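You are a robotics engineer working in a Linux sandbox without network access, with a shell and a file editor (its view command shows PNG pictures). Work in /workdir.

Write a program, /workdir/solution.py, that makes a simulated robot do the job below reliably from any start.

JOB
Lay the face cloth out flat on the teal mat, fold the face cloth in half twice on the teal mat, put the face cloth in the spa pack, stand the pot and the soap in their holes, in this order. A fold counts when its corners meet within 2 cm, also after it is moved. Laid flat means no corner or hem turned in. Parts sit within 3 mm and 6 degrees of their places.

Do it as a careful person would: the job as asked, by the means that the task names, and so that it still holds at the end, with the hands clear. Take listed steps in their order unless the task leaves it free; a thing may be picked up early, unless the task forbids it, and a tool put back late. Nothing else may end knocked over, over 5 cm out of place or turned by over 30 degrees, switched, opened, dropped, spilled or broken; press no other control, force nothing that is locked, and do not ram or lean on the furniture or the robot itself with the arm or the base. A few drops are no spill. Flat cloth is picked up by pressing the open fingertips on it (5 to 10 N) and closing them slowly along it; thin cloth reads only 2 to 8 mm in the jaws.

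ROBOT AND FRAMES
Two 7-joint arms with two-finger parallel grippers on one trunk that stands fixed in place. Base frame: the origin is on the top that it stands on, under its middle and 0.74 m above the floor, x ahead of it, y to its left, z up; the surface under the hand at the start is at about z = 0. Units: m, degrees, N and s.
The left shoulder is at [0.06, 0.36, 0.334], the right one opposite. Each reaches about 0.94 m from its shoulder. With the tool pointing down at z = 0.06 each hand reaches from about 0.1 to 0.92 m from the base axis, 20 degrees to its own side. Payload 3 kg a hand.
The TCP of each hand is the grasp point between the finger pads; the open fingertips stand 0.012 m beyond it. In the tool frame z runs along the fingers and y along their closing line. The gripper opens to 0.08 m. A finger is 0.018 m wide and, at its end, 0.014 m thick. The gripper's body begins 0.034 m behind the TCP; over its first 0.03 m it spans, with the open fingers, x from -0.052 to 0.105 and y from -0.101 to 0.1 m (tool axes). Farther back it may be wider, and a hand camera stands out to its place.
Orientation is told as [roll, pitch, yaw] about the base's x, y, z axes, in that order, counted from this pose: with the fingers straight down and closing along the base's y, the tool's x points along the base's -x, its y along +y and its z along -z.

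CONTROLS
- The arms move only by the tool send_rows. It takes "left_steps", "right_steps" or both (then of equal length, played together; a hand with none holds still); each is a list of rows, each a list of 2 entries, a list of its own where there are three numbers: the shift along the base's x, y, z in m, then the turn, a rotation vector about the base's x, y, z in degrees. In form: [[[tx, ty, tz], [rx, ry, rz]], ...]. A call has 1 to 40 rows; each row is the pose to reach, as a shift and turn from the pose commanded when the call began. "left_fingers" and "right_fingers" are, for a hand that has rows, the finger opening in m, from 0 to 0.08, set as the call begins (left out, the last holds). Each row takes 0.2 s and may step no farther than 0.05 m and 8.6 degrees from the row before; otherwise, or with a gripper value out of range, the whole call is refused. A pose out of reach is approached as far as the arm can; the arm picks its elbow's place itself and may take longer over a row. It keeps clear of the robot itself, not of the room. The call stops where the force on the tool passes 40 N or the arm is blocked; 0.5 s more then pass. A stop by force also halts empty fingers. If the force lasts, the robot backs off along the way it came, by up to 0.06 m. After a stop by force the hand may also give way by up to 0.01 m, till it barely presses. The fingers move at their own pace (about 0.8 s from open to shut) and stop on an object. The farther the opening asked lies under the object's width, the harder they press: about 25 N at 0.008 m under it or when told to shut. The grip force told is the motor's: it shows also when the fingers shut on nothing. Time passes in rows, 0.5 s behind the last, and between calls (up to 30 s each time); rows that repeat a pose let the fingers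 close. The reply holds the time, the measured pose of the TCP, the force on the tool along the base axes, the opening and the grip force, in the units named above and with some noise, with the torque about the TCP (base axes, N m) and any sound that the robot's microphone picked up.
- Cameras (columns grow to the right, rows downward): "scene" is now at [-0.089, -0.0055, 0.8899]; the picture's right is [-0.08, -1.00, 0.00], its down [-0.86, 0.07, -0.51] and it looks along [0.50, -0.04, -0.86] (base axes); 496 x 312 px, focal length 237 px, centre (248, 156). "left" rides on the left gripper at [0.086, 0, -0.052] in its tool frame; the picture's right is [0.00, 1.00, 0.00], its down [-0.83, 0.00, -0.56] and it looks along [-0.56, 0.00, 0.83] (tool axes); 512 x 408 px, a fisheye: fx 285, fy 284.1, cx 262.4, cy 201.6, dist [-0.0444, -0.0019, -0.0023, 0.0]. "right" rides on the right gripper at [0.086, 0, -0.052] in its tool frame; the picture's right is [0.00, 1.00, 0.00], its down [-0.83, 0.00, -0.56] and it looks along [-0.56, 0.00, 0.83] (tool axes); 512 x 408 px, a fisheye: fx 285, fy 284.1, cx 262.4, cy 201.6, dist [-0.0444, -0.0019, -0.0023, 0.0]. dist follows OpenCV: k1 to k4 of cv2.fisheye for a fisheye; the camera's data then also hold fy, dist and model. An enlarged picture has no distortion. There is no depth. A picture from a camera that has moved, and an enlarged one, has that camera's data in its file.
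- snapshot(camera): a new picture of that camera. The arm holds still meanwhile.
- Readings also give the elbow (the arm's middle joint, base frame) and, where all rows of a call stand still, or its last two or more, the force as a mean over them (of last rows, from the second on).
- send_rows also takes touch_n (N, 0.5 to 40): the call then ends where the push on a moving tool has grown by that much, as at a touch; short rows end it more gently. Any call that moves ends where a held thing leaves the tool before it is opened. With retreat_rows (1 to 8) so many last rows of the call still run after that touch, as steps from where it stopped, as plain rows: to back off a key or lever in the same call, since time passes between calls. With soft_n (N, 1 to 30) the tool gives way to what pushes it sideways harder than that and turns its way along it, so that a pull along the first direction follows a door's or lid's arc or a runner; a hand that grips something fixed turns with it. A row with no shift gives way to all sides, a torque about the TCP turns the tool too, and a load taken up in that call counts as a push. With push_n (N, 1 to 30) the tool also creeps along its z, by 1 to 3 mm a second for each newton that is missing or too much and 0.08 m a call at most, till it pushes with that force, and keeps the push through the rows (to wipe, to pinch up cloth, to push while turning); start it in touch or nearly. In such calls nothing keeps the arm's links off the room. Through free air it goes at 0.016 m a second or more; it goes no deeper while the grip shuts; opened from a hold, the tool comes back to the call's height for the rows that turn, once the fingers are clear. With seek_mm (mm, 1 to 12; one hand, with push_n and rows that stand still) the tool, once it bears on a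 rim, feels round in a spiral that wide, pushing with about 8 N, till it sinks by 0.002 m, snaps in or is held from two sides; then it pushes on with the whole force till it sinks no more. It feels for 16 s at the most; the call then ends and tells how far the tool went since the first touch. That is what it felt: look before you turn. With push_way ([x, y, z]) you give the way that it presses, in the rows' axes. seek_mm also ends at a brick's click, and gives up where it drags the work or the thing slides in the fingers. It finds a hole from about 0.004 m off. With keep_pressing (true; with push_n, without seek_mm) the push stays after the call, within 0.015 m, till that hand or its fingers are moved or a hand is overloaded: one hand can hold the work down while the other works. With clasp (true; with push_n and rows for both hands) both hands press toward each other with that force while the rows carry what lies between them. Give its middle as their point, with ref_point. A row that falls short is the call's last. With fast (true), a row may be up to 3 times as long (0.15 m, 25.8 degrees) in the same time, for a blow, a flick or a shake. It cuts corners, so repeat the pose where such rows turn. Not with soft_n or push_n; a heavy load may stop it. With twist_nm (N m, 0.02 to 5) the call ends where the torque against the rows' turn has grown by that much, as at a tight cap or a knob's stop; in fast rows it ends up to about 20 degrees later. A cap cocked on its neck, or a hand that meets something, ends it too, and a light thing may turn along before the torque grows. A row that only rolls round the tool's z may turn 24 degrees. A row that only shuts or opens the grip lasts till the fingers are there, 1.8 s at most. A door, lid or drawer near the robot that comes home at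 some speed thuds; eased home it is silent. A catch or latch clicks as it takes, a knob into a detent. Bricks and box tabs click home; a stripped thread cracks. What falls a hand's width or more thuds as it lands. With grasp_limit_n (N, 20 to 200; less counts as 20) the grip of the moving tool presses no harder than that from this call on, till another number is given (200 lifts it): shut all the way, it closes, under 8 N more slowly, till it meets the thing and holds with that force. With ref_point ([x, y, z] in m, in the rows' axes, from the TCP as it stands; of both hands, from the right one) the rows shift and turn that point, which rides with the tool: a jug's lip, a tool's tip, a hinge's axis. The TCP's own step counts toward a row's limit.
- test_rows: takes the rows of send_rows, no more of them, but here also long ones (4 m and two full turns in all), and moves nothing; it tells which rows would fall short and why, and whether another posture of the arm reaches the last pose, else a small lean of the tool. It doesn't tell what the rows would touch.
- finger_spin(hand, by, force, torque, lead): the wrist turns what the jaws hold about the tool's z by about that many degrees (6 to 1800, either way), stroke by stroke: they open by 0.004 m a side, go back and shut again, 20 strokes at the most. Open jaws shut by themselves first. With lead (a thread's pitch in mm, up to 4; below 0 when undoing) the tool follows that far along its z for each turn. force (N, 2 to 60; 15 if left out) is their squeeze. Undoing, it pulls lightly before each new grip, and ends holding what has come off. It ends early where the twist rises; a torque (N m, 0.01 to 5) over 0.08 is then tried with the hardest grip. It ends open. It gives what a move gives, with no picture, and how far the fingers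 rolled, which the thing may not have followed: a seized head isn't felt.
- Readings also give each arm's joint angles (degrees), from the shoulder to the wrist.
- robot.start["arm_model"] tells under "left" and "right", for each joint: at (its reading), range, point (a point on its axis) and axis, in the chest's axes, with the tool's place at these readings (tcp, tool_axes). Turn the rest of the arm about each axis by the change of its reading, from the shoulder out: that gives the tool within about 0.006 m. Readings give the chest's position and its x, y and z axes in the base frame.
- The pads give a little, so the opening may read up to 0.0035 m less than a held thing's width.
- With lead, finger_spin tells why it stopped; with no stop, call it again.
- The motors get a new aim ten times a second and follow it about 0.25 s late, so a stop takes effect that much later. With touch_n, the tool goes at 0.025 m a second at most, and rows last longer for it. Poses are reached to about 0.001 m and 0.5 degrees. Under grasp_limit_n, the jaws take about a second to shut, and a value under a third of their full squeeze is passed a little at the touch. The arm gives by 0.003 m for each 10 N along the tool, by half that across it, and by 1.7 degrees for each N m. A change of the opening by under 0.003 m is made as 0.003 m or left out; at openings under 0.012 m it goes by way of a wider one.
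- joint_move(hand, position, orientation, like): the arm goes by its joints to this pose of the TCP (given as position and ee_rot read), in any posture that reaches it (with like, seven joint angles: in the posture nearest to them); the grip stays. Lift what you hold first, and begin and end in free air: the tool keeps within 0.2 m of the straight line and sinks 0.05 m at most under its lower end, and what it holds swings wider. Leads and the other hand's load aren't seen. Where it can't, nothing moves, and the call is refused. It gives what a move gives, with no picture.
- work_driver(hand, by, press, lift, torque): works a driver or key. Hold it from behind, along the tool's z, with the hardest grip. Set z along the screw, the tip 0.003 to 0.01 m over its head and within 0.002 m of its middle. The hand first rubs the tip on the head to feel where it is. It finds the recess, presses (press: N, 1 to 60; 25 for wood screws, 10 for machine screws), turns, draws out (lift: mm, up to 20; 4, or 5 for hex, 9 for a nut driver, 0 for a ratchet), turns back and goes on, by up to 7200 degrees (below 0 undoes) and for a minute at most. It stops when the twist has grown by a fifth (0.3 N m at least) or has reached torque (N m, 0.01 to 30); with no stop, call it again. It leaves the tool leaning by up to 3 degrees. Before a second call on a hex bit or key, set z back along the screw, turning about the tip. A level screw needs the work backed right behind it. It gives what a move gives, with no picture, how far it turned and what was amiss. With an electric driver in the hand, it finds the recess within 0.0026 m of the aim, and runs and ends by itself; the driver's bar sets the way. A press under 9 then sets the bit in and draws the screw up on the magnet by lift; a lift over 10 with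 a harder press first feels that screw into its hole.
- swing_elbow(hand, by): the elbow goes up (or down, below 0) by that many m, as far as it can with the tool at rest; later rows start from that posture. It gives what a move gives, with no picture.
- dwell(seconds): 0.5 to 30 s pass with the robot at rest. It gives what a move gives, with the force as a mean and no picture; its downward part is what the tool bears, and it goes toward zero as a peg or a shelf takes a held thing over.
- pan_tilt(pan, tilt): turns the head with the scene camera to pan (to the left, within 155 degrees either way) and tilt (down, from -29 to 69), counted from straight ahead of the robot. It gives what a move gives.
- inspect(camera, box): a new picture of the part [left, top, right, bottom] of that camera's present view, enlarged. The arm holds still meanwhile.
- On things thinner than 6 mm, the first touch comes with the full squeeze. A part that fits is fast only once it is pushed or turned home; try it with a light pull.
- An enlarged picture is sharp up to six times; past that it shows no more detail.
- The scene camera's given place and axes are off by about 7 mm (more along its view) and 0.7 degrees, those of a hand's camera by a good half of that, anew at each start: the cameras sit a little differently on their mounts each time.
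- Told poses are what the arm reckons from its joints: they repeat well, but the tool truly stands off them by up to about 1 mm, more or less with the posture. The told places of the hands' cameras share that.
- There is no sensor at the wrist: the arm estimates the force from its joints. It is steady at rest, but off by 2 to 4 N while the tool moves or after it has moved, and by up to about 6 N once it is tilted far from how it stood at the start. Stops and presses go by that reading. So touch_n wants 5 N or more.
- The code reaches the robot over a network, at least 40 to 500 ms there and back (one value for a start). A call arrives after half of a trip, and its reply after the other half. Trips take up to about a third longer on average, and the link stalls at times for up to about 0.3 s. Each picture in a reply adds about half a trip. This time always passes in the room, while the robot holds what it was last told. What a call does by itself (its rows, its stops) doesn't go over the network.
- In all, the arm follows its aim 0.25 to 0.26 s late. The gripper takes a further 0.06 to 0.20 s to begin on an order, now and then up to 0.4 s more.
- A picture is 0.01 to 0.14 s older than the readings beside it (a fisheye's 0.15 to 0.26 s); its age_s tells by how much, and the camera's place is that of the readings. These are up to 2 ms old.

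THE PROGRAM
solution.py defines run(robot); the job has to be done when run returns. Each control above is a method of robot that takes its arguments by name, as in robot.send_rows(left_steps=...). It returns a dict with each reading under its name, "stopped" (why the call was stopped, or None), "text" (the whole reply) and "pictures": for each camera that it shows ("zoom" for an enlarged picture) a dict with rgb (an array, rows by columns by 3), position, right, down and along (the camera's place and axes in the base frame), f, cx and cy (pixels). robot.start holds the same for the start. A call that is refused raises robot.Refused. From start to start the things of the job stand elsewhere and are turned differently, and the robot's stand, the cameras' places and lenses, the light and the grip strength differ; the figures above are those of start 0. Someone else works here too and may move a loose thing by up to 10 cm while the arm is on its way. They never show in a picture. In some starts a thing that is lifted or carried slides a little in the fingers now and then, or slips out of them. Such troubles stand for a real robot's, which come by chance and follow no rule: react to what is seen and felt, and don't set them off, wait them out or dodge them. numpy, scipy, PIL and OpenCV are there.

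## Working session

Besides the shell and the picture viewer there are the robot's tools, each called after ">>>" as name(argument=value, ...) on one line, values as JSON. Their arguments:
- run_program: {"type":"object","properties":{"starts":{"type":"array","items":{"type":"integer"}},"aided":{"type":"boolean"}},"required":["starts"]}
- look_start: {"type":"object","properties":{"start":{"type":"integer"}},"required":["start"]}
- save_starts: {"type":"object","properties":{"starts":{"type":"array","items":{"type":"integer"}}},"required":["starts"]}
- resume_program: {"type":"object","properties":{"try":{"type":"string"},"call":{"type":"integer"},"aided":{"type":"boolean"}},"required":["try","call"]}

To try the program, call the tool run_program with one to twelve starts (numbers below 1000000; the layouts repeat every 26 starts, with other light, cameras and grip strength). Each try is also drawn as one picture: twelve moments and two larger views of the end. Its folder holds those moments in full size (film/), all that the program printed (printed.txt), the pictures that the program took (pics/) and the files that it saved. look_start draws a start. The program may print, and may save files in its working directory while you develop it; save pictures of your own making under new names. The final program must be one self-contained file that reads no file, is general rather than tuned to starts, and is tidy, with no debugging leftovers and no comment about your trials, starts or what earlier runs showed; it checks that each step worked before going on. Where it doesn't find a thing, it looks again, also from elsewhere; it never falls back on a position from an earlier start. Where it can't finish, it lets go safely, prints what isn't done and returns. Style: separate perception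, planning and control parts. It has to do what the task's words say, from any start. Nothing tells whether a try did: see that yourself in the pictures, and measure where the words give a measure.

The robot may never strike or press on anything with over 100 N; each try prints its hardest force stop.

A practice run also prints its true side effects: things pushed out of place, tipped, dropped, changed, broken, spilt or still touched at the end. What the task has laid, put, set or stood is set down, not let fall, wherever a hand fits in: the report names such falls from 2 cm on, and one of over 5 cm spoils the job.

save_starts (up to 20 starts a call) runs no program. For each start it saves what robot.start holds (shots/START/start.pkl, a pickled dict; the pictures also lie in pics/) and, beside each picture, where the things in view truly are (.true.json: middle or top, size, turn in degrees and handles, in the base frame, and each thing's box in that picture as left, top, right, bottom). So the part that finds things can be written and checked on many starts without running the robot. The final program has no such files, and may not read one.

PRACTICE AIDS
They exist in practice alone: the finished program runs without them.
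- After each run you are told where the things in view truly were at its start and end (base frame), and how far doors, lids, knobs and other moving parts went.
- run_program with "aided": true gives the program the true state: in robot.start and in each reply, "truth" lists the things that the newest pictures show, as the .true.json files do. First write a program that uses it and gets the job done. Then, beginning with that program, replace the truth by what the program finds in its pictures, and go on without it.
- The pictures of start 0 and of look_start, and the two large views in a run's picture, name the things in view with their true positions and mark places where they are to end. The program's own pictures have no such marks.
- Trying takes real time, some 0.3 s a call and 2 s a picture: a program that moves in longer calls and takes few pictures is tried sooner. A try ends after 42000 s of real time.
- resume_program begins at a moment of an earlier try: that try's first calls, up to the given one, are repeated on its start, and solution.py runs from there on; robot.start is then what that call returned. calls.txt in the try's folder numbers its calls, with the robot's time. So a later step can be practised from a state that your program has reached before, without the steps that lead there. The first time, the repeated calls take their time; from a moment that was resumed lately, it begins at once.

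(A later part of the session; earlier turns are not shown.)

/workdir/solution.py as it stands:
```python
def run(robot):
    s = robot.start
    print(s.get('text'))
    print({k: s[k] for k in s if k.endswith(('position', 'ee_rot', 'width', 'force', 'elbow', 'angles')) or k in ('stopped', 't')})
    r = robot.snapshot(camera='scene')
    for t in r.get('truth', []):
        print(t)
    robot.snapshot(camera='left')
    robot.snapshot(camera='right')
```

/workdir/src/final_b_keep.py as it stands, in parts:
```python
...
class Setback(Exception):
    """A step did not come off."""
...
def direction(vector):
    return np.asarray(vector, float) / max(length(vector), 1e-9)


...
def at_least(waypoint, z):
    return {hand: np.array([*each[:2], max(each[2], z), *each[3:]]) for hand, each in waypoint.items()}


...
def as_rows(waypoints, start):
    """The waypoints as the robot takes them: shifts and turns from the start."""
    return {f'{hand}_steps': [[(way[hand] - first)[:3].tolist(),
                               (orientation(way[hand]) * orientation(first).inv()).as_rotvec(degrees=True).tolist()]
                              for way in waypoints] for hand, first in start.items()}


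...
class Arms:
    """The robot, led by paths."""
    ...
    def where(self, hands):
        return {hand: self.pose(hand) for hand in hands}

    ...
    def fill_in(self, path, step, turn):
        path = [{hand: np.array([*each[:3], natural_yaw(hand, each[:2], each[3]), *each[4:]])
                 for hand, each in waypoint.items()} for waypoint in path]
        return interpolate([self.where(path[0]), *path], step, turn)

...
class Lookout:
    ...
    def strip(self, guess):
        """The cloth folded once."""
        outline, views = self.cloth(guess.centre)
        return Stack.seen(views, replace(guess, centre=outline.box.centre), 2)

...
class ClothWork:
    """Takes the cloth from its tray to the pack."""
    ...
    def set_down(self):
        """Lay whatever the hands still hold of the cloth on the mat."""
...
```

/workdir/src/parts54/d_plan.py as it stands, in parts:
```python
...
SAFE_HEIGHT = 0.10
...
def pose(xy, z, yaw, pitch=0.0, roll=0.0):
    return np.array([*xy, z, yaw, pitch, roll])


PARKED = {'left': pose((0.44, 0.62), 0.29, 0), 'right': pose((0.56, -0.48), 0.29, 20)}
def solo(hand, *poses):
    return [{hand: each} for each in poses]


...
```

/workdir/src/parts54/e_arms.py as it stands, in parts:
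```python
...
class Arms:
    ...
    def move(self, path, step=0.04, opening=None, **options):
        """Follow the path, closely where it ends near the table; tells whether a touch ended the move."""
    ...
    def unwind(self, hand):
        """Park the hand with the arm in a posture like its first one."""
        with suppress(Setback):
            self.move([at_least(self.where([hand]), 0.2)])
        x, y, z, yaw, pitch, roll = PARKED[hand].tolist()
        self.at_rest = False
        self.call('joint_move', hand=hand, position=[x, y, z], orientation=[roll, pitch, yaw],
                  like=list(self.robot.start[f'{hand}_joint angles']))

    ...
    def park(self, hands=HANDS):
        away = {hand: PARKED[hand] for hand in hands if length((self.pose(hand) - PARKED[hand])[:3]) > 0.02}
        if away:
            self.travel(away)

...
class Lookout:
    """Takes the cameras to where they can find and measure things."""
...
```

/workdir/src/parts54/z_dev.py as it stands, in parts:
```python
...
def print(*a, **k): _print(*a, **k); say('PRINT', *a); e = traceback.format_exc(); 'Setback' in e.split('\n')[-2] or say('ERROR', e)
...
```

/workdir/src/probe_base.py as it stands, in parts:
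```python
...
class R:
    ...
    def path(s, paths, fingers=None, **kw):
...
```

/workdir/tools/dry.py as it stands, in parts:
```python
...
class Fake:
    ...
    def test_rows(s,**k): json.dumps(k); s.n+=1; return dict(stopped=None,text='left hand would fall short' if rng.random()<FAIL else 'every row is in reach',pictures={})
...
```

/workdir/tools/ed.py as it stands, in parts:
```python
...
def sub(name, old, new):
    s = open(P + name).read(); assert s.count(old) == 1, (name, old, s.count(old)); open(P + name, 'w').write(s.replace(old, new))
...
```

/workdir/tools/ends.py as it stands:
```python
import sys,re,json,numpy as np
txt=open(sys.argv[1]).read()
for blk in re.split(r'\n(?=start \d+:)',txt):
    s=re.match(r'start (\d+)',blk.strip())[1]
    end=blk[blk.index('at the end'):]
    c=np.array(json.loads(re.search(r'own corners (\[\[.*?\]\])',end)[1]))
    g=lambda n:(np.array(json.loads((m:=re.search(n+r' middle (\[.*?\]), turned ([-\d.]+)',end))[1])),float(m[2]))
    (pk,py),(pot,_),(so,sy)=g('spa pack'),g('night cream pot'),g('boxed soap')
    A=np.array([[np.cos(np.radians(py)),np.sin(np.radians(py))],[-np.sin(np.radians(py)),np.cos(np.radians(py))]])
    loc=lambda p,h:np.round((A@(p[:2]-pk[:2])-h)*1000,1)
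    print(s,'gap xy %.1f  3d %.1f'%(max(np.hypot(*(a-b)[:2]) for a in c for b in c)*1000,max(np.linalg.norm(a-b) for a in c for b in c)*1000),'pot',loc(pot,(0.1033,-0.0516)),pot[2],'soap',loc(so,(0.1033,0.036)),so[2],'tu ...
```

>>> resume_program(try="055_start1014", call=250, aided=true)

```text
start 1014: the program ran to its end; ended at 451 s after 3 calls; force stops 0; side effects: spa cloth is still touched; picture: runs/056_start1014/film.png
truly, at the start (base frame, m): face cloth middle [0.298, -0.378, 0.018], its own corners [[0.174, -0.421, 0.016], [0.349, -0.494, 0.007], [0.415, -0.358, 0.007], [0.242, -0.256, 0.011]], 40% lying open; teal mat top [0.5, -0.11, 0.0], turned 90.0 degrees; spa pack top [0.576, 0.206, 0.004], turned 85.0 degrees; spa pack middle [0.579, 0.244, 0.018], turned 85.0 degrees; night cream pot middle [0.403, 0.186, 0.016], turned 102.0 degrees; boxed soap middle [0.375, 0.302, 0.014], turned 14.0 degrees; face cloth tray middle [0.3, -0.377, 0.02], turned 67.0 degrees
truly, at the end (base frame, m): face cloth middle [0.568, -0.133, 0.006], its own corners [[0.633, 0.067, 0.003], [0.547, -0.208, 0.003], [0.509, -0.227, 0.02], [0.406, -0.055, 0.003]], 68% lying open; teal mat top [0.5, -0.11, 0.0], turned 90.0 degrees; spa pack middle [0.579, 0.244, 0.018], turned 85.0 degrees; night cream pot middle [0.403, 0.186, 0.016], turned 102.0 degrees; boxed soap middle [0.375, 0.302, 0.014], turned 14.0 degrees; face cloth tray middle [0.291, -0.406, 0.02], turned 67.0 degrees
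force: [-0.4, 0.6, 1.6]
left_torque: [-0.24, -0.13, 0.0]
left_width: 0.0502
left_grip_force: 0.0
left_joint angles: [3.7, 46.1, 40.9, 118.7, -53.8, 35.6, 11.9]
left_elbow: [0.327, 0.2889, 0.508]
left hand out of reach, approached as far as the arm can: row 1 (row 1: the arm would meet the other arm; short by 0.041 m and 0.0 degrees)
right_position: [0.5102, -0.2481, 0.0181]
right_ee_rot: [-0.6, -0.1, 109.1]
right_contact_force: [1.9, -0.7, 7.5]
right_torque: [0.08, -0.15, -0.03]
right_width: 0.008
right_grip_force: 25.3
right_joint angles: [45.7, 29.8, -24.5, 139.0, 43.5, 17.6, -127.0]
right_elbow: [0.2399, -0.2249, 0.571]
left joints allow a turn about the tool's z of: [0.0, -10.0]
chest position: [0.0002, -0.0, 0.334]
chest axes: [[1.0, 0.0, 0.0002], [0.0, 1.0, -0.0001], [-0.0002, 0.0001, 1.0]]
head pan, tilt: [-10.0, 58.8]
{'stopped': None, 't': 450.3, 'left_position': [0.4389, -0.0527, 0.0187], 'left_ee_rot': [0.0, -0.2, -70.6], 'left_contact_force': [-0.4, 0.6, 1.6], 'left_width': 0.0502, 'left_grip_force': 0.0, 'left_joint angles': [3.7, 46.1, 40.9, 118.7, -53.8, 35.6, 11.9], 'left_elbow': [0.327, 0.2889, 0.508], 'right_position': [0.5102, -0.2481, 0.0181], 'right_ee_rot': [-0.6, -0.1, 109.1], 'right_contact_force': [1.9, -0.7, 7.5], 'right_width': 0.008, 'right_grip_force': 25.3, 'right_joint angles': [45.7, 29.8, -24.5, 139.0, 43.5, 17.6, -127.0], 'right_elbow': [0.2399, -0.2249, 0.571], 'chest position': [0.0002, -0.0, 0.334]}
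{'name': 'face cloth', 'centre': [0.568, -0.133, 0.006], 'corners': [[0.49, -0.259, 0.002], [0.647, -0.254, 0.022], [0.633, 0.067, 0.003], [0.406, -0.055, 0.003]], 'top_z': 0.034, 'own_corners': [[0.633, 0.067, 0.003], [0.547, -0.208, 0.003], [0.509, -0.227, 0.02], [0.406, -0.055, 0.003]], 'lies_open': 0.68}
{'name': 'teal mat', 'top': [0.5, -0.11, 0.0], 'size': [0.39, 0.39], 'yaw': 90.0}
{'name': 'spa pack', 'top': [0.576, 0.206, 0.004], 'size': [0.204, 0.206], 'yaw': 85.0}
{'name': 'spa pack', 'centre': [0.579, 0.244, 0.018], 'size': [0.29, 0.216, 0.035], 'yaw': 85.0, 'tilt': 0, 'foot_top_z': [0.0, 0.035]}
{'name': 'night cream pot', 'centre': [0.403, 0.186, 0.016], 'size': [0.035, 0.035, 0.032], 'yaw': 102.0, 'tilt': 0, 'foot_top_z': [0.0, 0.032]}
{'name': 'boxed soap', 'centre': [0.375, 0.302, 0.014], 'size': [0.033, 0.085, 0.027], 'yaw': 14.0, 'tilt': 0, 'foot_top_z': [0.0, 0.027]}
{'name': 'face cloth tray', 'centre': [0.291, -0.406, 0.02], 'size': [0.19, 0.21, 0.04], 'yaw': 67.0, 'tilt': 0, 'foot_top_z': [0.0, 0.04]}
```

>>> resume_program(try="055_start1014", call=252, aided=true)

```text
start 1014: the program ran to its end; ended at 455 s after 3 calls; force stops 0; side effects: spa cloth is still touched; picture: runs/057_start1014/film.png
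truly, at the start (base frame, m): face cloth middle [0.298, -0.378, 0.018], its own corners [[0.174, -0.421, 0.016], [0.349, -0.494, 0.007], [0.415, -0.358, 0.007], [0.242, -0.256, 0.011]], 40% lying open; teal mat top [0.5, -0.11, 0.0], turned 90.0 degrees; spa pack top [0.576, 0.206, 0.004], turned 85.0 degrees; spa pack middle [0.579, 0.244, 0.018], turned 85.0 degrees; night cream pot middle [0.403, 0.186, 0.016], turned 102.0 degrees; boxed soap middle [0.375, 0.302, 0.014], turned 14.0 degrees; face cloth tray middle [0.3, -0.377, 0.02], turned 67.0 degrees
truly, at the end (base frame, m): face cloth middle [0.568, -0.133, 0.006], its own corners [[0.633, 0.067, 0.003], [0.547, -0.208, 0.003], [0.509, -0.227, 0.02], [0.41, -0.056, 0.003]], 68% lying open; teal mat top [0.5, -0.11, 0.0], turned 90.0 degrees; spa pack top [0.608, 0.318, 0.004], turned 89.0 degrees; spa pack middle [0.609, 0.356, 0.018], turned 89.0 degrees; night cream pot middle [0.403, 0.186, 0.016], turned 102.0 degrees; boxed soap middle [0.375, 0.302, 0.014], turned 14.0 degrees; face cloth tray middle [0.291, -0.406, 0.02], turned 67.0 degrees
t: 454.1
left_position: [0.4393, 0.6202, 0.2904]
left_ee_rot: [-0.1, 0.0, 0.2]
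left_contact_force: [0.1, 1.0, 3.0]
left_torque: [-0.11, -0.01, -0.03]
left_width: 0.0502
left_grip_force: 0.0
left_joint angles: [0.9, -14.6, -34.4, 138.4, -10.0, 54.1, -26.5]
left_elbow: [0.047, 0.4069, 0.657]
right_position: [0.5102, -0.2481, 0.0181]
right_ee_rot: [-0.6, -0.1, 109.1]
right_contact_force: [1.7, -1.1, 7.5]
right_torque: [0.1, -0.14, -0.08]
right_width: 0.008
right_grip_force: 25.2
right_joint angles: [45.7, 29.8, -24.6, 139.0, 43.4, 17.6, -127.0]
right_elbow: [0.2399, -0.2249, 0.571]
chest position: [0.0001, 0.0001, 0.334]
chest axes: [[1.0, 0.0002, 0.0002], [-0.0002, 1.0, -0.0001], [-0.0002, 0.0001, 1.0]]
head pan, tilt: [-10.0, 58.8]
{'stopped': None, 't': 454.1, 'left_position': [0.4393, 0.6202, 0.2904], 'left_ee_rot': [-0.1, 0.0, 0.2], 'left_contact_force': [0.1, 1.0, 3.0], 'left_width': 0.0502, 'left_grip_force': 0.0, 'left_joint angles': [0.9, -14.6, -34.4, 138.4, -10.0, 54.1, -26.5], 'left_elbow': [0.047, 0.4069, 0.657], 'right_position': [0.5102, -0.2481, 0.0181], 'right_ee_rot': [-0.6, -0.1, 109.1], 'right_contact_force': [1.7, -1.1, 7.5], 'right_width': 0.008, 'right_grip_force': 25.2, 'right_joint angles': [45.7, 29.8, -24.6, 139.0, 43.4, 17.6, -127.0], 'right_elbow': [0.2399, -0.2249, 0.571], 'chest position': [0.0001, 0.0001, 0.334]}
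{'name': 'face cloth', 'centre': [0.568, -0.133, 0.006], 'corners': [[0.49, -0.259, 0.002], [0.647, -0.254, 0.022], [0.646, 0.06, 0.007], [0.41, -0.056, 0.003]], 'top_z': 0.034, 'own_corners': [[0.633, 0.067, 0.003], [0.547, -0.208, 0.003], [0.509, -0.227, 0.02], [0.41, -0.056, 0.003]], 'lies_open': 0.68}
{'name': 'teal mat', 'top': [0.5, -0.11, 0.0], 'size': [0.39, 0.39], 'yaw': 90.0}
{'name': 'spa pack', 'top': [0.608, 0.318, 0.004], 'size': [0.204, 0.206], 'yaw': 89.0}
{'name': 'spa pack', 'centre': [0.609, 0.356, 0.018], 'size': [0.29, 0.216, 0.035], 'yaw': 89.0, 'tilt': 0, 'foot_top_z': [0.0, 0.035]}
{'name': 'night cream pot', 'centre': [0.403, 0.186, 0.016], 'size': [0.035, 0.035, 0.032], 'yaw': 102.0, 'tilt': 0, 'foot_top_z': [0.0, 0.032]}
{'name': 'boxed soap', 'centre': [0.375, 0.302, 0.014], 'size': [0.033, 0.085, 0.027], 'yaw': 14.0, 'tilt': 0, 'foot_top_z': [0.0, 0.027]}
{'name': 'face cloth tray', 'centre': [0.291, -0.406, 0.02], 'size': [0.19, 0.21, 0.04], 'yaw': 67.0, 'tilt': 0, 'foot_top_z': [0.0, 0.04]}
```

```bash
cd /workdir; cp solution.py src/probe.py; cp src/final_b_keep.py solution.py; md5sum solution.py src/final_b.py; cat src/parts/d_plan.py
```

```text
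309031ad93d299e90b59591ff819cabc  solution.py
309031ad93d299e90b59591ff819cabc  src/final_b.py


# ======================================================================================
# Planning. A pose is (x, y, z, yaw, pitch, roll); a waypoint maps hands to poses; a path lists waypoints.
# ======================================================================================

SAFE_HEIGHT = 0.10
FINGERTIP = 0.012
GRIP_HEIGHT = 0.0275
CARRY_HEIGHT = 0.046
BODY_EDGE = (0.034, -0.052)
X, Y = np.eye(2)


def pose(xy, z, yaw, pitch=0.0, roll=0.0):
    return np.array([*xy, z, yaw, pitch, roll])


PARKED = {'left': pose((0.44, 0.62), 0.29, 0), 'right': pose((0.56, -0.48), 0.29, 20)}


def solo(hand, *poses):
    return [{hand: each} for each in poses]


def at_height(waypoint, z):
    return {hand: np.array([*each[:2], z, *each[3:]]) for hand, each in waypoint.items()}


def at_least(waypoint, z):
    return {hand: np.array([*each[:2], max(each[2], z), *each[3:]]) for hand, each in waypoint.items()}


def natural_yaw(hand, xy, yaw, period=360):
    """The yaw, changed by whole periods to lie nearest to the middle of the wrist's range at that place."""
    return nearest_turn(yaw, heading(xy - SHOULDER[hand]) + (-45 if hand == 'left' else 45), period)


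def abreast(middle, gap, z, line=90.0, lean=0.0):
    """Both hands side by side on a line, closing across it, with their cameras outward."""
    half = unit(line) * gap / 2
    return {'left': pose(middle + half, z, line - 180, roll=lean), 'right': pose(middle - half, z, line, roll=-lean)}


def overhead(point, z, yaw, pitch=25):
    """The pose that puts the hand's camera above the point."""
    return pose(point + unit(yaw) * (unit(pitch) @ (0.086, -0.052)), z, yaw, pitch)


def within_reach(hand, goal):
    """The pose, drawn towards the shoulder as far as the length of the arm needs."""
    wrist = goal[:3] + orientation(goal).apply((0, 0, 0.207)) - raised(SHOULDER[hand], 0.334)
    excess = length(wrist[:2]) - 0.075 - np.sqrt(0.70 ** 2 - wrist[2] ** 2)
    return goal - (*direction(wrist[:2]) * max(excess, 0), 0, 0, 0, 0)


def interpolate(path, step, turn):
    """The path's waypoints after the first, filled in so that no hand steps or turns by more than that."""
    dense = []
    for a, b in zip(path, path[1:]):
        count = max(max(length((b[h] - a[h])[:3]) / step, np.abs(b[h] - a[h])[3:].sum() / turn) for h in a)
        count = int(np.ceil(count - 0.01))
        dense += [{h: a[h] + (b[h] - a[h]) * (i + 1) / count for h in a} for i in range(count)]
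    return dense or path[-1:]


def orientation(each):
    return Rotation.from_euler('xyz', each[:2:-1], degrees=True)


def as_rows(waypoints, start):
    """The waypoints as the robot takes them: shifts and turns from the start."""
    return {f'{hand}_steps': [[(way[hand] - first)[:3].tolist(),
                               (orientation(way[hand]) * orientation(first).inv()).as_rotvec(degrees=True).tolist()]
                              for way in waypoints] for hand, first in start.items()}


# ---- the tray ----

def clearing_shift(tray, site):
    """A push, nearly square to the tray's left wall, that leaves the cloth room round the site."""
    way = unit(np.clip(-73, tray.yaw - 198, tray.yaw - 162))
    rim = tray.world(box_outline(TRAY)[0]) - site + X * 0.02
    pushes = np.arange(0, 0.2, 0.002)
    return way * next((push for push in pushes if (np.abs(rim + way * push) > (0.21, 0.192)).any(1).all()), 0.2)


def shove_path(tray, shift):
    """Open fingers, flat against the tray's left wall from outside or from inside, move it by the shift."""
    out = tray.axes[0] * -np.sign(shift @ tray.axes[0])
    touch, shift = tray.world((TRAY[0] / 2 - 0.002, 0)) + out * 0.011, shift - out * 0.004
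    return solo('left', *[pose(xy, 0.028, tray.yaw - 180)
                          for xy in (touch + out * 0.018, touch, touch + shift, touch + shift + out * 0.015)])


def tray_grip(tray, outline, side):
    """The spot on the cloth's corner in the tray's left near (side 1) or left far (side -1) angle."""
    points = np.minimum(tray.local(outline.points) * (1, side), np.array(TRAY) / 2)
    corner = points[np.argmax(points.sum(1))]
    return tray.world(np.minimum(corner - (0.022, 0.018), (0.046, 0.083)) * (1, side))


def aside_of(grip, other):
    """Where the left hand takes its corner, to make room for the right hand at the other one."""
    way = left_of(direction(other - SHOULDER['right']))
    return grip + way * max(0.06, 0.19 - (grip - SHOULDER['right']) @ way)


# ---- laying the cloth out ----

@dataclass
class Hold:
    """Two spots at which to take the cloth, near the ends of what is taken for a hem."""
    left: np.ndarray
    right: np.ndarray
    inward: np.ndarray
    is_hem: bool

    @property
    def waypoint(self):
        span = self.left - self.right
        return abreast((self.left + self.right) / 2, length(span), 0, nearest_turn(heading(span), 90))

    @property
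    def laying_way(self):
        """1 if the held hem is to end at the mat's far side, -1 at its near side."""
        return np.sign(self.inward @ left_of(self.left - self.right))


def spot_on_cloth(outline, ideal, jaw_line, opening, walls):
    """The spot nearest to the ideal one at which both fingertips stand on the cloth, clear of the walls."""
    jaws = Frame(np.zeros(2), heading(jaw_line))
    tips, fingers = jaws.world(box_corners((opening, 0.018))), np.outer((1, 0, -1), jaws.axes[0]) * (opening / 2 + 0.007)

    def has_room(spot):
        return all(clearance(spot + finger, walls) > 0.022 for finger in fingers)

    for spot in sorted(Grid.around(ideal, 0.05, 0.002).xy.reshape(-1, 2), key=lambda spot: length(spot - ideal)):
        if all(outline.depth(spot + tip) > 0.001 for tip in tips) and has_room(spot):
            return spot
    return ideal if has_room(ideal) else None


def holds(outline, opening, walls, avoid, jitter):
    """Ways to take the cloth by two corners, those most like the ends of one hem first."""
    rated = []
    for a, b in itertools.permutations(outline.corners, 2):
        span = b.point - a.point
        inward = left_of(direction(span))
        if not 0.19 < length(span) < 0.37 or (outline.box.centre - a.point) @ inward < 0:
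            continue
        flaw = (abs(a.angle - 88) + abs(b.angle - 88)) / 25 + abs(length(span) - CLOTH) / 0.02
        flaw += min(outline.bulge(a, b) / 0.015, 3)
        cost = flaw + 2 * abs(direction(span)[0]) + jitter()
        cost += 1.5 * sum(length(corner.point - spot) < 0.06 for corner in (a, b) for spot in avoid)
        rated.append((cost, flaw, a.point, b.point, inward))
    for _, flaw, a, b, inward in sorted(rated, key=lambda entry: entry[0]):
        along, inset = direction(b - a) * 0.016, inward * (0.003 + opening / 2)
        spots = [spot_on_cloth(outline, ideal, inward, opening, walls) for ideal in (a + along + inset, b - along + inset)]
        if all(spot is not None for spot in spots) and length(spots[0] - spots[1]) > 0.185:
            yield Hold(*sorted(spots, key=heading, reverse=True), inward, flaw < 2)


def has_stalled(areas):
    """Whether the last few lays, by the share of the cloth that showed before each, have brought no gain."""
    back = 3 if areas[-1] < 0.6 else 5
    return len(areas) >= back and areas[-1] < min(areas[-back] + 0.04, 0.85)


def lifting_path(hold, site):
    """Peel the cloth up by its held hem till it hangs at the side of the mat where the laying begins."""
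    span, middle = hold.left - hold.right, (hold.left + hold.right) / 2
    line = nearest_turn(heading(span), 90)
    return [abreast(middle, length(span), 0.06, line), abreast(middle + hold.inward * 0.15, length(span), 0.25, line),
            abreast(site - X * hold.laying_way * 0.2, length(span), 0.33)]


def laying_path(site, way, gap, inset, release):
    """Draw the hanging cloth over the mat, lowering it, so that it comes to lie round the site."""
    end = site + X * way * (CLOTH / 2 - inset - 0.012 - (release - 0.05) / 2)
    return [abreast(end - X * way * back, gap, z)
            for back, z in ((0.31, 0.33), (0.30, 0.29), (0.05, release + 0.013), (0, release))]


def loose_spots(outline, opening, walls, jitter):
    """Spots at which one hand may take the cloth, far corners first, each with its jaw line."""
    middle = outline.box.centre
    tips = sorted((corner.point for corner in outline.corners), key=lambda point: -point[0] - jitter())
    ideals = [(tip + direction(middle - tip) * (0.015 + opening / 2), direction(middle - tip)) for tip in tips]
    for ideal, jaw_line in ideals + [(middle, X), (middle, Y)]:
        spot = spot_on_cloth(outline, ideal, jaw_line, opening, walls)
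        if spot is not None:
            yield spot, jaw_line


def draping_path(hand, start, site):
    """Let the cloth hang from one hand and draw it out on the mat."""
    yaw = natural_yaw(hand, site, start[3], 180)
    stations = (((start[:2] + site) / 2, 0.42), (site + X * 0.15, 0.45), (site + X * 0.15, 0.34), (site - X * 0.13, 0.05))
    poses = [pose(start[:2], max(start[2], 0.26), start[3]), *(pose(xy, z, yaw) for xy, z in stations)]
    return solo(hand, *[within_reach(hand, each) for each in poses])


# ---- folding and stowing it ----

def square_frame(corners):
    sides = np.roll(corners, -1, 0) - corners
    return Frame(corners.mean(0), np.mean([nearest_turn(heading(side), 0, 90) for side in sides]))


def folding_order(outline, corners):
    """The frame that points to where the hems are to meet, and the side at which the strip is then turned over.

    The corner between the two bulging hems reaches farthest. It is to end on top, where the hand can draw it back.
    """
    frame, bow = square_frame(corners), warp(outline, corners)
    if bow @ frame.axes[0] > 0:
        frame = replace(frame, yaw=frame.yaw + 180)
    return frame, 1 if bow @ frame.axes[1] > 0 else -1


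def first_fold(outline, corners, frame, site):
    """Lift the cloth by the middles of its side hems and lay it down double, with its hems trailing.

    The lower layer goes round the outside of the bend, so the grips and the hands' lean give it a little more.
    """
    local, trail, spots = frame.local(corners), np.sign(frame.axes[0] @ X), []
    for side in (trail, -trail):
        middle = frame.world(local[local[:, 1] * side > 0].mean(0) + (0.0035, -side * 0.018))
        out = frame.axes[1] * side
        spots.append(middle - out * max(0.012 - outline.reach(middle, out), 0))
    grip, gap = Hold(*spots, X, True).waypoint, length(spots[0] - spots[1])
    stations = ((0.23, 0.173, 38), (0.192, 0.148, 38), (0.07, 0.078, 38), (0.03, 0.041, 0), (0, 0.026, 0))
    hung, *lay = [abreast(site + X * (trail * (behind - 0.085) - 0.025), gap, z, lean=trail * lean)
                  for behind, z, lean in stations]
    return grip, [at_height(grip, 0.10), at_height(grip, 0.17), hung], lay


def second_fold(strip, side, opening):
    """Take both layers at that end of the strip and turn them over onto its other end."""
    inset = 0.0045 + opening / 2
    start = strip.frame.world(strip.tip(side) - (0.06, side * inset))
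    end = strip.frame.world(strip.tip(-side) + (-0.0535, side * (inset + opening / 2 + 0.021)))
    arc = ((0, 0), (0.03, 0.04), (0.25, 0.09), (0.5, 0.11), (0.75, 0.095), (0.95, 0.06), (1, 0.045))
    yaw = nearest_turn(strip.frame.yaw, 0, 180)
    grip, *path = solo('left', *[pose(start + (end - start) * share, z, yaw) for share, z in arc])
    return grip, path


def smoothing_path(square, side):
    """Open fingers stroke the turned half towards its end, which may have curled back."""
    yaw = nearest_turn(square.frame.yaw + 90, -90, 180)
    start, end = (square.frame.world(square.tip(-side) + (-0.04, side * back)) for back in (0.10, 0.01))
    return solo('left', pose(start, 0.07, yaw), pose(start, 0.036, yaw), pose(end, 0.036, yaw), pose(end, 0.075, yaw))


def stowing_grip(square, side):
    """Take all layers beside the second crease, which is on that side, and peel them off the mat."""
    frame = square.frame
    start, yaw = frame.world((0.02, side * (square.extent(1, side, 0) - 0.038))), frame.yaw - 90 * (1 + side)
    stations = ((0, 0), (0.01, 0.06), (0.06, 0.12), (0.06, 0.175))
    grip, *peel = solo('left', *[pose(start - frame.axes[1] * side * back, z, yaw) for back, z in stations])
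    return grip, peel


def bay_frame(pack):
    return Frame(pack.world(BAY), nearest_turn(pack.yaw, 0, 90))


def stowing_path(bay, side):
    """Draw the hanging cloth in over the bay's far wall; the lean lets its top layer out."""
    stations = ((0.155, 0.175, 0), (0.155, 0.128, 0), (0.125, 0.125, 25), (0.094, 0.11, 25), (0.049, 0.085, 25),
                (0.005, 0.068, 25), (-0.02, 0.056, 25), (-0.025, 0.04, 0), (-0.027, 0.033, 0))
    return solo('left', *[pose(bay.world((x, side * 0.01)), z, bay.yaw - 90, roll=-lean) for x, z, lean in stations])


# ---- the pot and the soap ----

def seating_yaw(pack, part):
    return natural_yaw('left', pack.world(part.hole), pack.yaw + part.jaw_line - 90, 180)


def jaw_room(centre, yaw, opening, obstacles):
    """How far the line between the middles of the open fingers stays from the obstacles."""
    reach = unit(yaw + 90) * (opening / 2 + 0.007)
    return min(clearance(centre + reach * share, obstacles) for share in np.linspace(-1, 1, 9))


def grasping_yaws(hand, part, frame, obstacles, opening, liked):
    """The two yaws at which the fingers fit best round the part, the one that points outward first."""
    def merit(yaw):
        return min(jaw_room(frame.centre, yaw, opening, obstacles), 0.024) - abs(yaw - liked) * 1e-5

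    yaw = max(liked + np.arange(-90, 90, 10), key=merit) if part.is_round else frame.yaw - 90
    yaw = nearest_turn(yaw, heading(frame.centre - SHOULDER[hand]), 180)
    return yaw, yaw + 180


def grasping_path(hand, frame, yaw):
    """The close look from above, the last look on the way down, and the grasp."""
    return solo(hand, overhead(frame.centre, frame.z + SAFE_HEIGHT, yaw), pose(frame.centre, frame.z + 0.06, yaw),
                pose(frame.centre, frame.z + GRIP_HEIGHT, yaw))


def carrying_path(hand, places, first_yaw, yaw, grip_height=GRIP_HEIGHT):
    yaws = [first_yaw] + [yaw] * (len(places) - 1)
    return solo(hand, *[pose(xy, CARRY_HEIGHT + grip_height, yaw) for xy, yaw in zip(places, yaws)])


@dataclass
class Righting:
    """A grip on a part that lies askew, and the pitch of the hand that would right it."""
    lie: Lie
    grip: np.ndarray
    opening: float
    wanted: float

    @property
    def points(self):
        """The part's surface as told from the grasp point: along the jaws, across them, and up."""
        surface = self.lie.surface
        return raised(Frame(self.grip[:2], self.grip[3]).local(surface[:, :2]), surface[:, 2] - self.grip[2])

    @property
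    def bites(self):
        """Whether the fingers reach down to where the part is widest."""
        lane = self.points[np.abs(self.points[:, 0]) < 0.009]
        reached = lane[lane[:, 2] > 0.004 - FINGERTIP]
        return len(reached) > 0 and np.ptp(reached[:, 1]) > 0.75 * np.ptp(lane[:, 1])

    def grip_height(self, pitch):
        """How high the grasp point stands over the part's lowest point once the hand has pitched that far."""
        return float(np.max(self.points[:, ::2] @ unit(pitch - 90)))

    @property
    def pitch(self):
        """As much of the wanted pitch as leaves the gripper's body clear of the table. The part tips the rest."""
        pitches = np.arange(min(self.wanted, 88), 0, -2)
        return next((pitch for pitch in pitches if self.grip_height(pitch) + unit(pitch) @ BODY_EDGE > 0.006), 0.0)

    def turning_path(self, hand, place, yaw):
        pitches = np.linspace(0, self.pitch, 4)
        return solo(hand, *[pose(place, self.grip_height(pitch) + 0.014, yaw, pitch) for pitch in pitches])


def righting_at(lie, upward, yaw, walls):
    """The grip at that yaw for turning that axis upright. Where a wall is in the way, the fingers stay above it."""
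    ahead, across = Frame(lie.centre, yaw).axes
    wanted = nearest_turn(heading((upward[2], -upward[:2] @ ahead)), 20) if abs(upward[:2] @ across) < 0.65 else 0.0
    opening, spot = np.ptp(lie.surface[:, :2] @ across) + 0.01, lie.middle + (0, 0, 0.004)
    if wanted > 60 and not lie.part.is_round:
        spot += lie.axes[1] * np.sign(lie.axes[1] @ raised(-ahead, 1)) * 0.026
    over_rim = PACK_RIM + FINGERTIP + 0.002
    for shift, lowest in ((0, 0), (1, 0), (-1, 0), (2, 0), (-2, 0), (0, over_rim), (3, 0), (-3, 0)):
        xy = spot[:2] + across * shift * 0.0025
        righting = Righting(lie, pose(xy, max(spot[2], lowest), yaw), opening, wanted)
        if (lowest or jaw_room(xy, yaw, opening, walls) > 0.0115) and righting.bites:
            return righting
    return None


def rightings(lie, walls):
    """Ways to take a part that lies askew, the best first. A box on its side or back is first stood on its end."""
    across, along, up = lie.axes
    if lie.part.is_round:
        upward, yaws = up, heading(up) + np.arange(0, 360, 90 if abs(up[2]) < 0.94 else 20)
    else:
        on_side = abs(across[2]) > 0.72
        upward = along * np.sign(along[2]) if on_side or up[2] < -0.5 else up
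        yaws = heading(up if on_side else across) + np.array([90, 270])
    return sorted(filter(None, (righting_at(lie, upward, yaw, walls) for yaw in yaws)),
                  key=lambda each: 2000 * (each.opening + each.grip[2]) - np.clip(each.wanted, -90, 90))


def nudging_path(lie, pack, walls):
    """Shut fingertips on top of the part rock it into its hole, or draw it away from the robot or the pack's wall."""
    start, pitch, away = lie.centre, 0, lie.centre - SHOULDER['left']
    if pack.covers(start, PACK):
        start, way = lie.top[:2], direction(lie.axes[2, :2])
        shifts = 0.002 * np.array([0, 1, 2, 3, 3, 2, 1, 0, -1, -2, -3, -3])
    elif length(away) < 0.28:
        way, pitch, shifts = direction(away), 40, np.arange(0, 0.30 - length(away), 0.005)
    else:
        way = direction(start - min(walls, key=lambda point: length(point - start)))
        shifts = np.linspace(0, 0.035, 8)
    yaw = natural_yaw('left', start, heading(way), 180)
    return [pose(start + way * shift, lie.top[2] + FINGERTIP, yaw, pitch) for shift in shifts]


def way_to_hole(pack, part, start):
    """Places on the way to the part's hole that keep it from passing over the cloth or the other hole."""
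    side = np.sign(pack.local(start)[1]) * 0.165
    if pack.covers(start, PACK):
        detour = []
    elif side * part.hole[1] > 0:
        detour = [(part.hole[0], side)]
    else:
        detour = [(0.185, side), (0.185, part.hole[1])]
    return [start, *pack.world([*detour, part.hole])]
```

```bash
cd /workdir; cat tools/build.sh; cat > src/x58.py <<'EOF'


def run(robot):
    arms = Arms(robot)
    here = arms.where(HANDS)
    away = direction((here['left'] - here['right'])[:2])
    def test(name, path):
        rows = as_rows(arms.fill_in(path, 0.02, 8)[:40], arms.where(path[0]))
        print(name, '->', robot.test_rows(**rows)['text'][:400].replace('\n', ' | '))
    test('left up', [at_least(arms.where(['left']), 0.2)])
    test('right up', [at_least(arms.where(['right']), 0.2)])
    test('both up', [at_least(here, 0.2)])
    for aside, up in ((0.01, 0.04), (0.02, 0.04), (0.03, 0.03), (0.05, 0.05), (0.02, 0.005)):
        first = here['left'] + (*away * aside, up, 0, 0, 0)
        test(f'slant {aside} {up}', [{'left': first}, at_least({'left': first}, 0.2)])
        test(f'slant on {aside} {up}', [{'left': here['left'] + (*away * aside * 0.18 / max(up, 0.03), 0.18, 0, 0, 0)}])
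EOF
tools/build.sh src/x58.py; tail -3 solution.py
```

```text
#!/bin/bash
# build.sh [extra files]: solution.py = parts a..y + extras
cd /workdir; cat src/parts/[a-y]_*.py "$@" > solution.py; python3 -m py_compile solution.py && wc -l solution.py
2083 solution.py
        first = here['left'] + (*away * aside, up, 0, 0, 0)
        test(f'slant {aside} {up}', [{'left': first}, at_least({'left': first}, 0.2)])
        test(f'slant on {aside} {up}', [{'left': here['left'] + (*away * aside * 0.18 / max(up, 0.03), 0.18, 0, 0, 0)}])
```

>>> resume_program(try="055_start1014", call=250)

```text
start 1014: the program ran to its end; ended at 453 s after 13 calls; force stops 0; side effects: spa cloth is still touched; picture: runs/058_start1014/film.png
truly, at the start (base frame, m): face cloth middle [0.298, -0.378, 0.018], its own corners [[0.174, -0.421, 0.016], [0.349, -0.494, 0.007], [0.415, -0.358, 0.007], [0.242, -0.256, 0.011]], 40% lying open; teal mat top [0.5, -0.11, 0.0], turned 90.0 degrees; spa pack top [0.576, 0.206, 0.004], turned 85.0 degrees; spa pack middle [0.579, 0.244, 0.018], turned 85.0 degrees; night cream pot middle [0.403, 0.186, 0.016], turned 102.0 degrees; boxed soap middle [0.375, 0.302, 0.014], turned 14.0 degrees; face cloth tray middle [0.3, -0.377, 0.02], turned 67.0 degrees
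truly, at the end (base frame, m): face cloth middle [0.568, -0.133, 0.006], its own corners [[0.633, 0.067, 0.003], [0.547, -0.208, 0.003], [0.509, -0.227, 0.02], [0.406, -0.055, 0.003]], 68% lying open; teal mat top [0.5, -0.11, 0.0], turned 90.0 degrees; spa pack middle [0.579, 0.244, 0.018], turned 85.0 degrees; night cream pot middle [0.403, 0.186, 0.016], turned 102.0 degrees; boxed soap middle [0.375, 0.302, 0.014], turned 14.0 degrees; face cloth tray middle [0.291, -0.406, 0.02], turned 67.0 degrees
left up -> left hand would fall short: row 1, 2, 3, 4, 5, 6, 7, 8, 9, 10 (row 1: the arm would meet the other arm; short by 0.018 m and 0.0 degrees; no clear posture reaches the last pose from here; it does with the tool turned by [-14.0, -5.0, 0.0] degrees about the base axes)
right up -> every row is in reach
both up -> every row is in reach
slant 0.01 0.04 -> left hand would fall short: row 7, 8, 9, 10, 11 (row 7: the arm would meet the other arm; short by 0.01 m and 0.0 degrees; no clear posture reaches the last pose from here; it does with the tool turned by [-5.0, 14.0, 0.0] degrees about the base axes)
slant on 0.01 0.04 -> every row is in reach
slant 0.02 0.04 -> every row is in reach
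slant on 0.02 0.04 -> every row is in reach
slant 0.03 0.03 -> every row is in reach
slant on 0.03 0.03 -> every row is in reach
slant 0.05 0.05 -> every row is in reach
slant on 0.05 0.05 -> every row is in reach
slant 0.02 0.005 -> every row is in reach
slant on 0.02 0.005 -> every row is in reach
```

```bash
cd /workdir; PYTHONPATH=tools python3 - <<'EOF'
from ed import *
sub('d_plan.py', '''def interpolate(path, step, turn):''', '''def ways_up(hand, here, z=0.2):
    """Waypoints that take the hand into free air: straight up, slanting towards its own side, or with the other hand."""
    straight = at_least(here, z)[hand]
    aside = direction((PARKED[hand] - straight)[:2]) * 0.4 * (straight - here[hand])[2]
    return [*solo(hand, straight, straight + (*aside, 0, 0, 0, 0)), at_least(here, z)]


def interpolate(path, step, turn):''')
sub('e_arms.py', '''        """Park the hand with the arm in a posture like its first one."""
        with suppress(Setback):
            self.move([at_least(self.where([hand]), 0.2)])
''', '''        """Park the hand with the arm in a posture like its first one. Such a move must begin in free air."""
        for waypoint in ways_up(hand, self.where(HANDS)):
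            with suppress(Setback):
                self.move([waypoint])
                break
        if self.pose(hand)[2] < SAFE_HEIGHT - 0.005:
            raise Setback(f'the {hand} hand does not come up from the table')
''')
EOF
cat > src/x59.py <<'EOF'


def run(robot):
    arms = Arms(robot)
    robot.start['left_joint angles'] = [12.3, 0.5, 4.6, 131.4, -0.1, 48.1, 17.0]
    plain = arms.call
    def call(control, **arguments):
        reply = plain(control, **arguments)
        print(control, np.round(arms.pose('left'), 3), np.round(arms.pose('right'), 3), reply.get('stopped'), 'short' in reply['text'])
        return reply
    arms.call = call
    arms.shut['right'] = True
    cloth = ClothWork(arms, Lookout(arms))
    cloth.site = np.array([0.5, -0.11])
    cloth.set_down()
    arms.park()
EOF
tools/build.sh src/x59.py
```

```text
2094 solution.py
```

>>> resume_program(try="055_start1014", call=250)

```text
start 1014: the program ran to its end; ended at 472 s after 10 calls; force stops 0; side effects: none; picture: runs/059_start1014/film.png
truly, at the start (base frame, m): face cloth middle [0.298, -0.378, 0.018], its own corners [[0.174, -0.421, 0.016], [0.349, -0.494, 0.007], [0.415, -0.358, 0.007], [0.242, -0.256, 0.011]], 40% lying open; teal mat top [0.5, -0.11, 0.0], turned 90.0 degrees; spa pack top [0.576, 0.206, 0.004], turned 85.0 degrees; spa pack middle [0.579, 0.244, 0.018], turned 85.0 degrees; night cream pot middle [0.403, 0.186, 0.016], turned 102.0 degrees; boxed soap middle [0.375, 0.302, 0.014], turned 14.0 degrees; face cloth tray middle [0.3, -0.377, 0.02], turned 67.0 degrees
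truly, at the end (base frame, m): face cloth middle [0.528, -0.13, 0.013], its own corners [[0.649, -0.063, 0.004], [0.618, -0.053, 0.012], [0.337, -0.11, 0.004], [0.498, -0.085, 0.003]], 37% lying open; teal mat top [0.5, -0.11, 0.0], turned 90.0 degrees; spa pack top [0.576, 0.206, 0.004], turned 85.0 degrees; spa pack middle [0.579, 0.244, 0.018], turned 85.0 degrees; night cream pot middle [0.403, 0.186, 0.016], turned 102.0 degrees; boxed soap middle [0.375, 0.302, 0.014], turned 14.0 degrees; face cloth tray middle [0.291, -0.406, 0.02], turned 67.0 degrees
send_rows [ 4.39e-01 -5.30e-02  1.90e-02 -7.06e+01 -2.00e-01  0.00e+00] [ 5.100e-01 -2.480e-01  1.800e-02  1.091e+02 -1.000e-01 -6.000e-01] None False
send_rows [ 4.39e-01 -5.30e-02  1.90e-02 -7.06e+01 -2.00e-01  0.00e+00] [ 5.100e-01 -2.480e-01  1.800e-02  1.091e+02 -1.000e-01 -6.000e-01] None True
send_rows [ 4.39e-01 -5.30e-02  1.90e-02 -7.06e+01 -2.00e-01  0.00e+00] [ 5.100e-01 -2.480e-01  1.800e-02  1.091e+02 -1.000e-01 -6.000e-01] None True
send_rows [ 4.38e-01  2.00e-02  2.00e-01 -7.07e+01 -4.00e-01  0.00e+00] [ 5.100e-01 -2.480e-01  1.800e-02  1.091e+02 -1.000e-01 -5.000e-01] None False
joint_move [ 0.44  0.62  0.29  0.   -0.1  -0.1 ] [ 5.100e-01 -2.480e-01  1.800e-02  1.091e+02 -1.000e-01 -6.000e-01] None False
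send_rows [ 0.44  0.62  0.29 -0.1  -0.1   0.  ] [ 5.100e-01 -2.480e-01  1.800e-02  1.091e+02 -1.000e-01 -6.000e-01] None False
send_rows [ 0.44  0.62  0.29 -0.1  -0.1   0.  ] [  0.647  -0.111   0.335 109.2     0.      0.6  ] None False
send_rows [ 0.44  0.62  0.29 -0.1  -0.1   0.  ] [ 3.700e-01 -1.110e-01  5.100e-02  1.091e+02  0.000e+00  0.000e+00] None False
send_rows [ 0.44  0.62  0.29 -0.1  -0.1   0.  ] [ 3.700e-01 -1.100e-01  5.100e-02  1.091e+02  1.000e-01  0.000e+00] None False
send_rows [ 0.44  0.62  0.29 -0.1  -0.1   0.  ] [ 0.56 -0.48  0.29 20.   -0.2   0.  ] None False
```

```bash
cd /workdir; tools/build.sh; head -c 2500 tools/r55.txt; echo; python3 tools/ends.py tools/r55.txt; python3 - <<'EOF'
import re,json,numpy as np,itertools
txt=open('/workdir/tools/r55.txt').read()
for blk in re.split(r'\n(?=start \d+:)',txt):
    s=re.match(r'start (\d+)',blk.strip())[1]
    end=blk[blk.index('at the end'):]
    c=np.array(json.loads(re.search(r'own corners (\[\[.*?\]\])',end)[1]))*1000
    c=c[np.argsort(c[:,2])]
    print(s,'z',c[:,2],' '.join('%d%d: %4.1f/%4.1f'%(i+1,j+1,np.hypot(*(c[i]-c[j])[:2]),np.linalg.norm(c[i]-c[j])) for i,j in itertools.combinations(range(4),2)))
EOF
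```

```text
2078 solution.py
start 1001: at the end its own corners [[0.604, 0.386, 0.014], [0.594, 0.373, 0.007], [0.597, 0.382, 0.025], [0.611, 0.38, 0.022]] spa pack middle [0.567, 0.345, 0.018], turned 90.0 degrees; night cream pot middle [0.619, 0.448, 0.024], turned -70.0 degrees; boxed soap middle [0.532, 0.449, 0.022], turned -90.0 degrees
start 1005: at the end its own corners [[0.61, 0.221, 0.014], [0.605, 0.229, 0.007], [0.604, 0.222, 0.025], [0.62, 0.225, 0.015]] spa pack middle [0.568, 0.345, 0.018], turned 87.0 degrees; night cream pot middle [0.625, 0.445, 0.024], turned 53.0 degrees; boxed soap middle [0.537, 0.449, 0.022], turned 87.0 degrees
start 1007: at the end its own corners [[0.589, 0.392, 0.013], [0.586, 0.38, 0.007], [0.584, 0.39, 0.024], [0.601, 0.385, 0.016]] spa pack middle [0.569, 0.342, 0.018], turned 83.0 degrees; night cream pot middle [0.634, 0.438, 0.024], turned 80.0 degrees; boxed soap middle [0.547, 0.449, 0.022], turned -97.0 degrees
start 1009: at the end its own corners [[0.609, 0.542, 0.008], [0.611, 0.539, 0.017], [0.598, 0.539, 0.023], [0.605, 0.531, 0.007]] spa pack middle [0.55, 0.43, 0.018], turned -91.0 degrees; night cream pot middle [0.497, 0.328, 0.024], turned 52.0 degrees; boxed soap middle [0.583, 0.326, 0.022], turned 89.0 degrees
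start 1011: at the end its own corners [[0.582, 0.211, 0.007], [0.584, 0.225, 0.007], [0.578, 0.223, 0.024], [0.589, 0.222, 0.019]] spa pack middle [0.547, 0.345, 0.018], turned 91.0 degrees; night cream pot middle [0.596, 0.451, 0.024], turned 81.0 degrees; boxed soap middle [0.509, 0.447, 0.022], turned -89.0 degrees
start 1013: at the end its own corners [[0.647, 0.32, 0.009], [0.65, 0.312, 0.018], [0.636, 0.314, 0.025], [0.646, 0.306, 0.008]] spa pack middle [0.577, 0.291, 0.018], turned 83.0 degrees; night cream pot middle [0.64, 0.387, 0.024], turned 95.0 degrees; boxed soap middle [0.554, 0.398, 0.022], turned 84.0 degrees
start 1014: at the end its own corners [[0.672, 0.237, 0.014], [0.681, 0.248, 0.018], [0.67, 0.25, 0.027], [0.671, 0.24, 0.007]] spa pack middle [0.609, 0.357, 0.018], turned 89.0 degrees; night cream pot middle [0.663, 0.459, 0.024], turned 104.0 degrees; boxed soap middle [0.575, 0.461, 0.022], turned 89.0 degrees
start 1016: at the end its own corners [[0.593, 0.589, 0.012], [0.602, 0.577, 0.019], [0.589, 0.573, 0.026], [0.595, 0.582, 0.007]] spa pack middle [0.55, 0.457, 0.018], turned -80.0 degrees; night cream pot middle [0.516, 0.347, 0.024], turned 102.0 degrees; boxed s
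1001 gap xy 18.4  3d 23.7 pot [-0.3 -0.4] 0.024 soap [ 0.7 -1. ] 0.022 turn 0.0
1005 gap xy 16.3  3d 19.3 pot [-0.5 -0.1] 0.024 soap [-1.1  0.4] 0.022 turn 0.0
1007 gap xy 17.7  3d 19.8 pot [-0.1 -1.2] 0.024 soap [ 0.2 -1.1] 0.022 turn 0.0
1009 gap xy 13.0  3d 19.2 pot [-0.4  0.4] 0.024 soap [ 0.1 -1.2] 0.022 turn 0.0
1011 gap xy 14.1  3d 21.2 pot [1.8 0.8] 0.024 soap [-0.7  0.2] 0.022 turn 0.0
1013 gap xy 14.1  3d 21.3 pot [-0.3  0.8] 0.024 soap [ 0.1 -0.1] 0.022 turn 1.0
1014 gap xy 14.2  3d 22.4 pot [-0.4 -0.6] 0.024 soap [ 0.1 -0.2] 0.022 turn 0.0
1016 gap xy 16.5  3d 21.9 pot [-0.9 -1. ] 0.024 soap [-1.7 -1.1] 0.022 turn 0.0
1018 gap xy 13.6  3d 21.3 pot [-1.4 -0.6] 0.024 soap [-0.9 -1.2] 0.022 turn 0.0
1020 gap xy 18.4  3d 24.4 pot [-0.5 -1.4] 0.024 soap [-0.9 -0.7] 0.022 turn 0.0
1023 gap xy 16.0  3d 20.4 pot [0.1 0.1] 0.024 soap [-1.3 -0.3] 0.022 turn 0.0
1001 z [ 7. 14. 22. 25.] 12: 16.4/17.8 13: 18.4/23.7 14:  9.5/20.3 23:  9.2/12.2 24:  8.1/13.6 34: 14.1/14.5
1005 z [ 7. 14. 15. 25.] 12:  9.4/11.7 13: 15.5/17.5 14:  7.1/19.3 23: 10.8/10.8 24:  6.1/12.6 34: 16.3/19.1
1007 z [ 7. 13. 16. 24.] 12: 12.4/13.7 13: 15.8/18.2 14: 10.2/19.8 23: 13.9/14.2 24:  5.4/12.2 34: 17.7/19.4
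1009 z [ 7.  8. 17. 23.] 12: 11.7/11.7 13: 10.0/14.1 14: 10.6/19.2 23:  3.6/ 9.7 24: 11.4/18.8 34: 13.0/14.3
1011 z [ 7.  7. 19. 24.] 12: 14.1/14.1 13: 13.0/17.7 14: 12.6/21.2 23:  5.8/13.3 24:  6.3/18.1 34: 11.0/12.1
1013 z [ 8.  9. 18. 25.] 12: 14.0/14.1 13:  7.2/12.3 14: 12.8/21.3 23:  8.5/12.4 24: 12.5/20.3 34: 14.1/15.8
1014 z [ 7. 14. 18. 27.] 12:  3.2/ 7.7 13: 12.8/16.9 14: 10.0/22.4 23: 14.2/14.8 24: 13.2/18.5 34: 11.2/14.4
1016 z [ 7. 12. 19. 26.] 12:  7.3/ 8.8 13:  8.6/14.8 14: 10.8/21.9 23: 15.0/16.6 24: 16.5/21.6 34: 13.6/15.3
1018 z [ 7. 12. 22. 27.] 12:  7.3/ 8.8 13:  6.4/16.3 14:  7.2/21.3 23: 11.4/15.2 24: 13.6/20.2 34: 11.0/12.1
1020 z [ 7. 10. 18. 26.] 12: 12.0/12.4 13:  4.5/11.9 14:  6.7/20.1 23: 10.4/13.2 24: 18.4/24.4 34: 10.6/13.3
1023 z [ 8.  8. 19. 24.] 12: 16.0/16.0 13:  6.7/12.9 14: 12.7/20.4 23: 10.4/15.2 24: 11.4/19.6 34: 12.4/13.3
```

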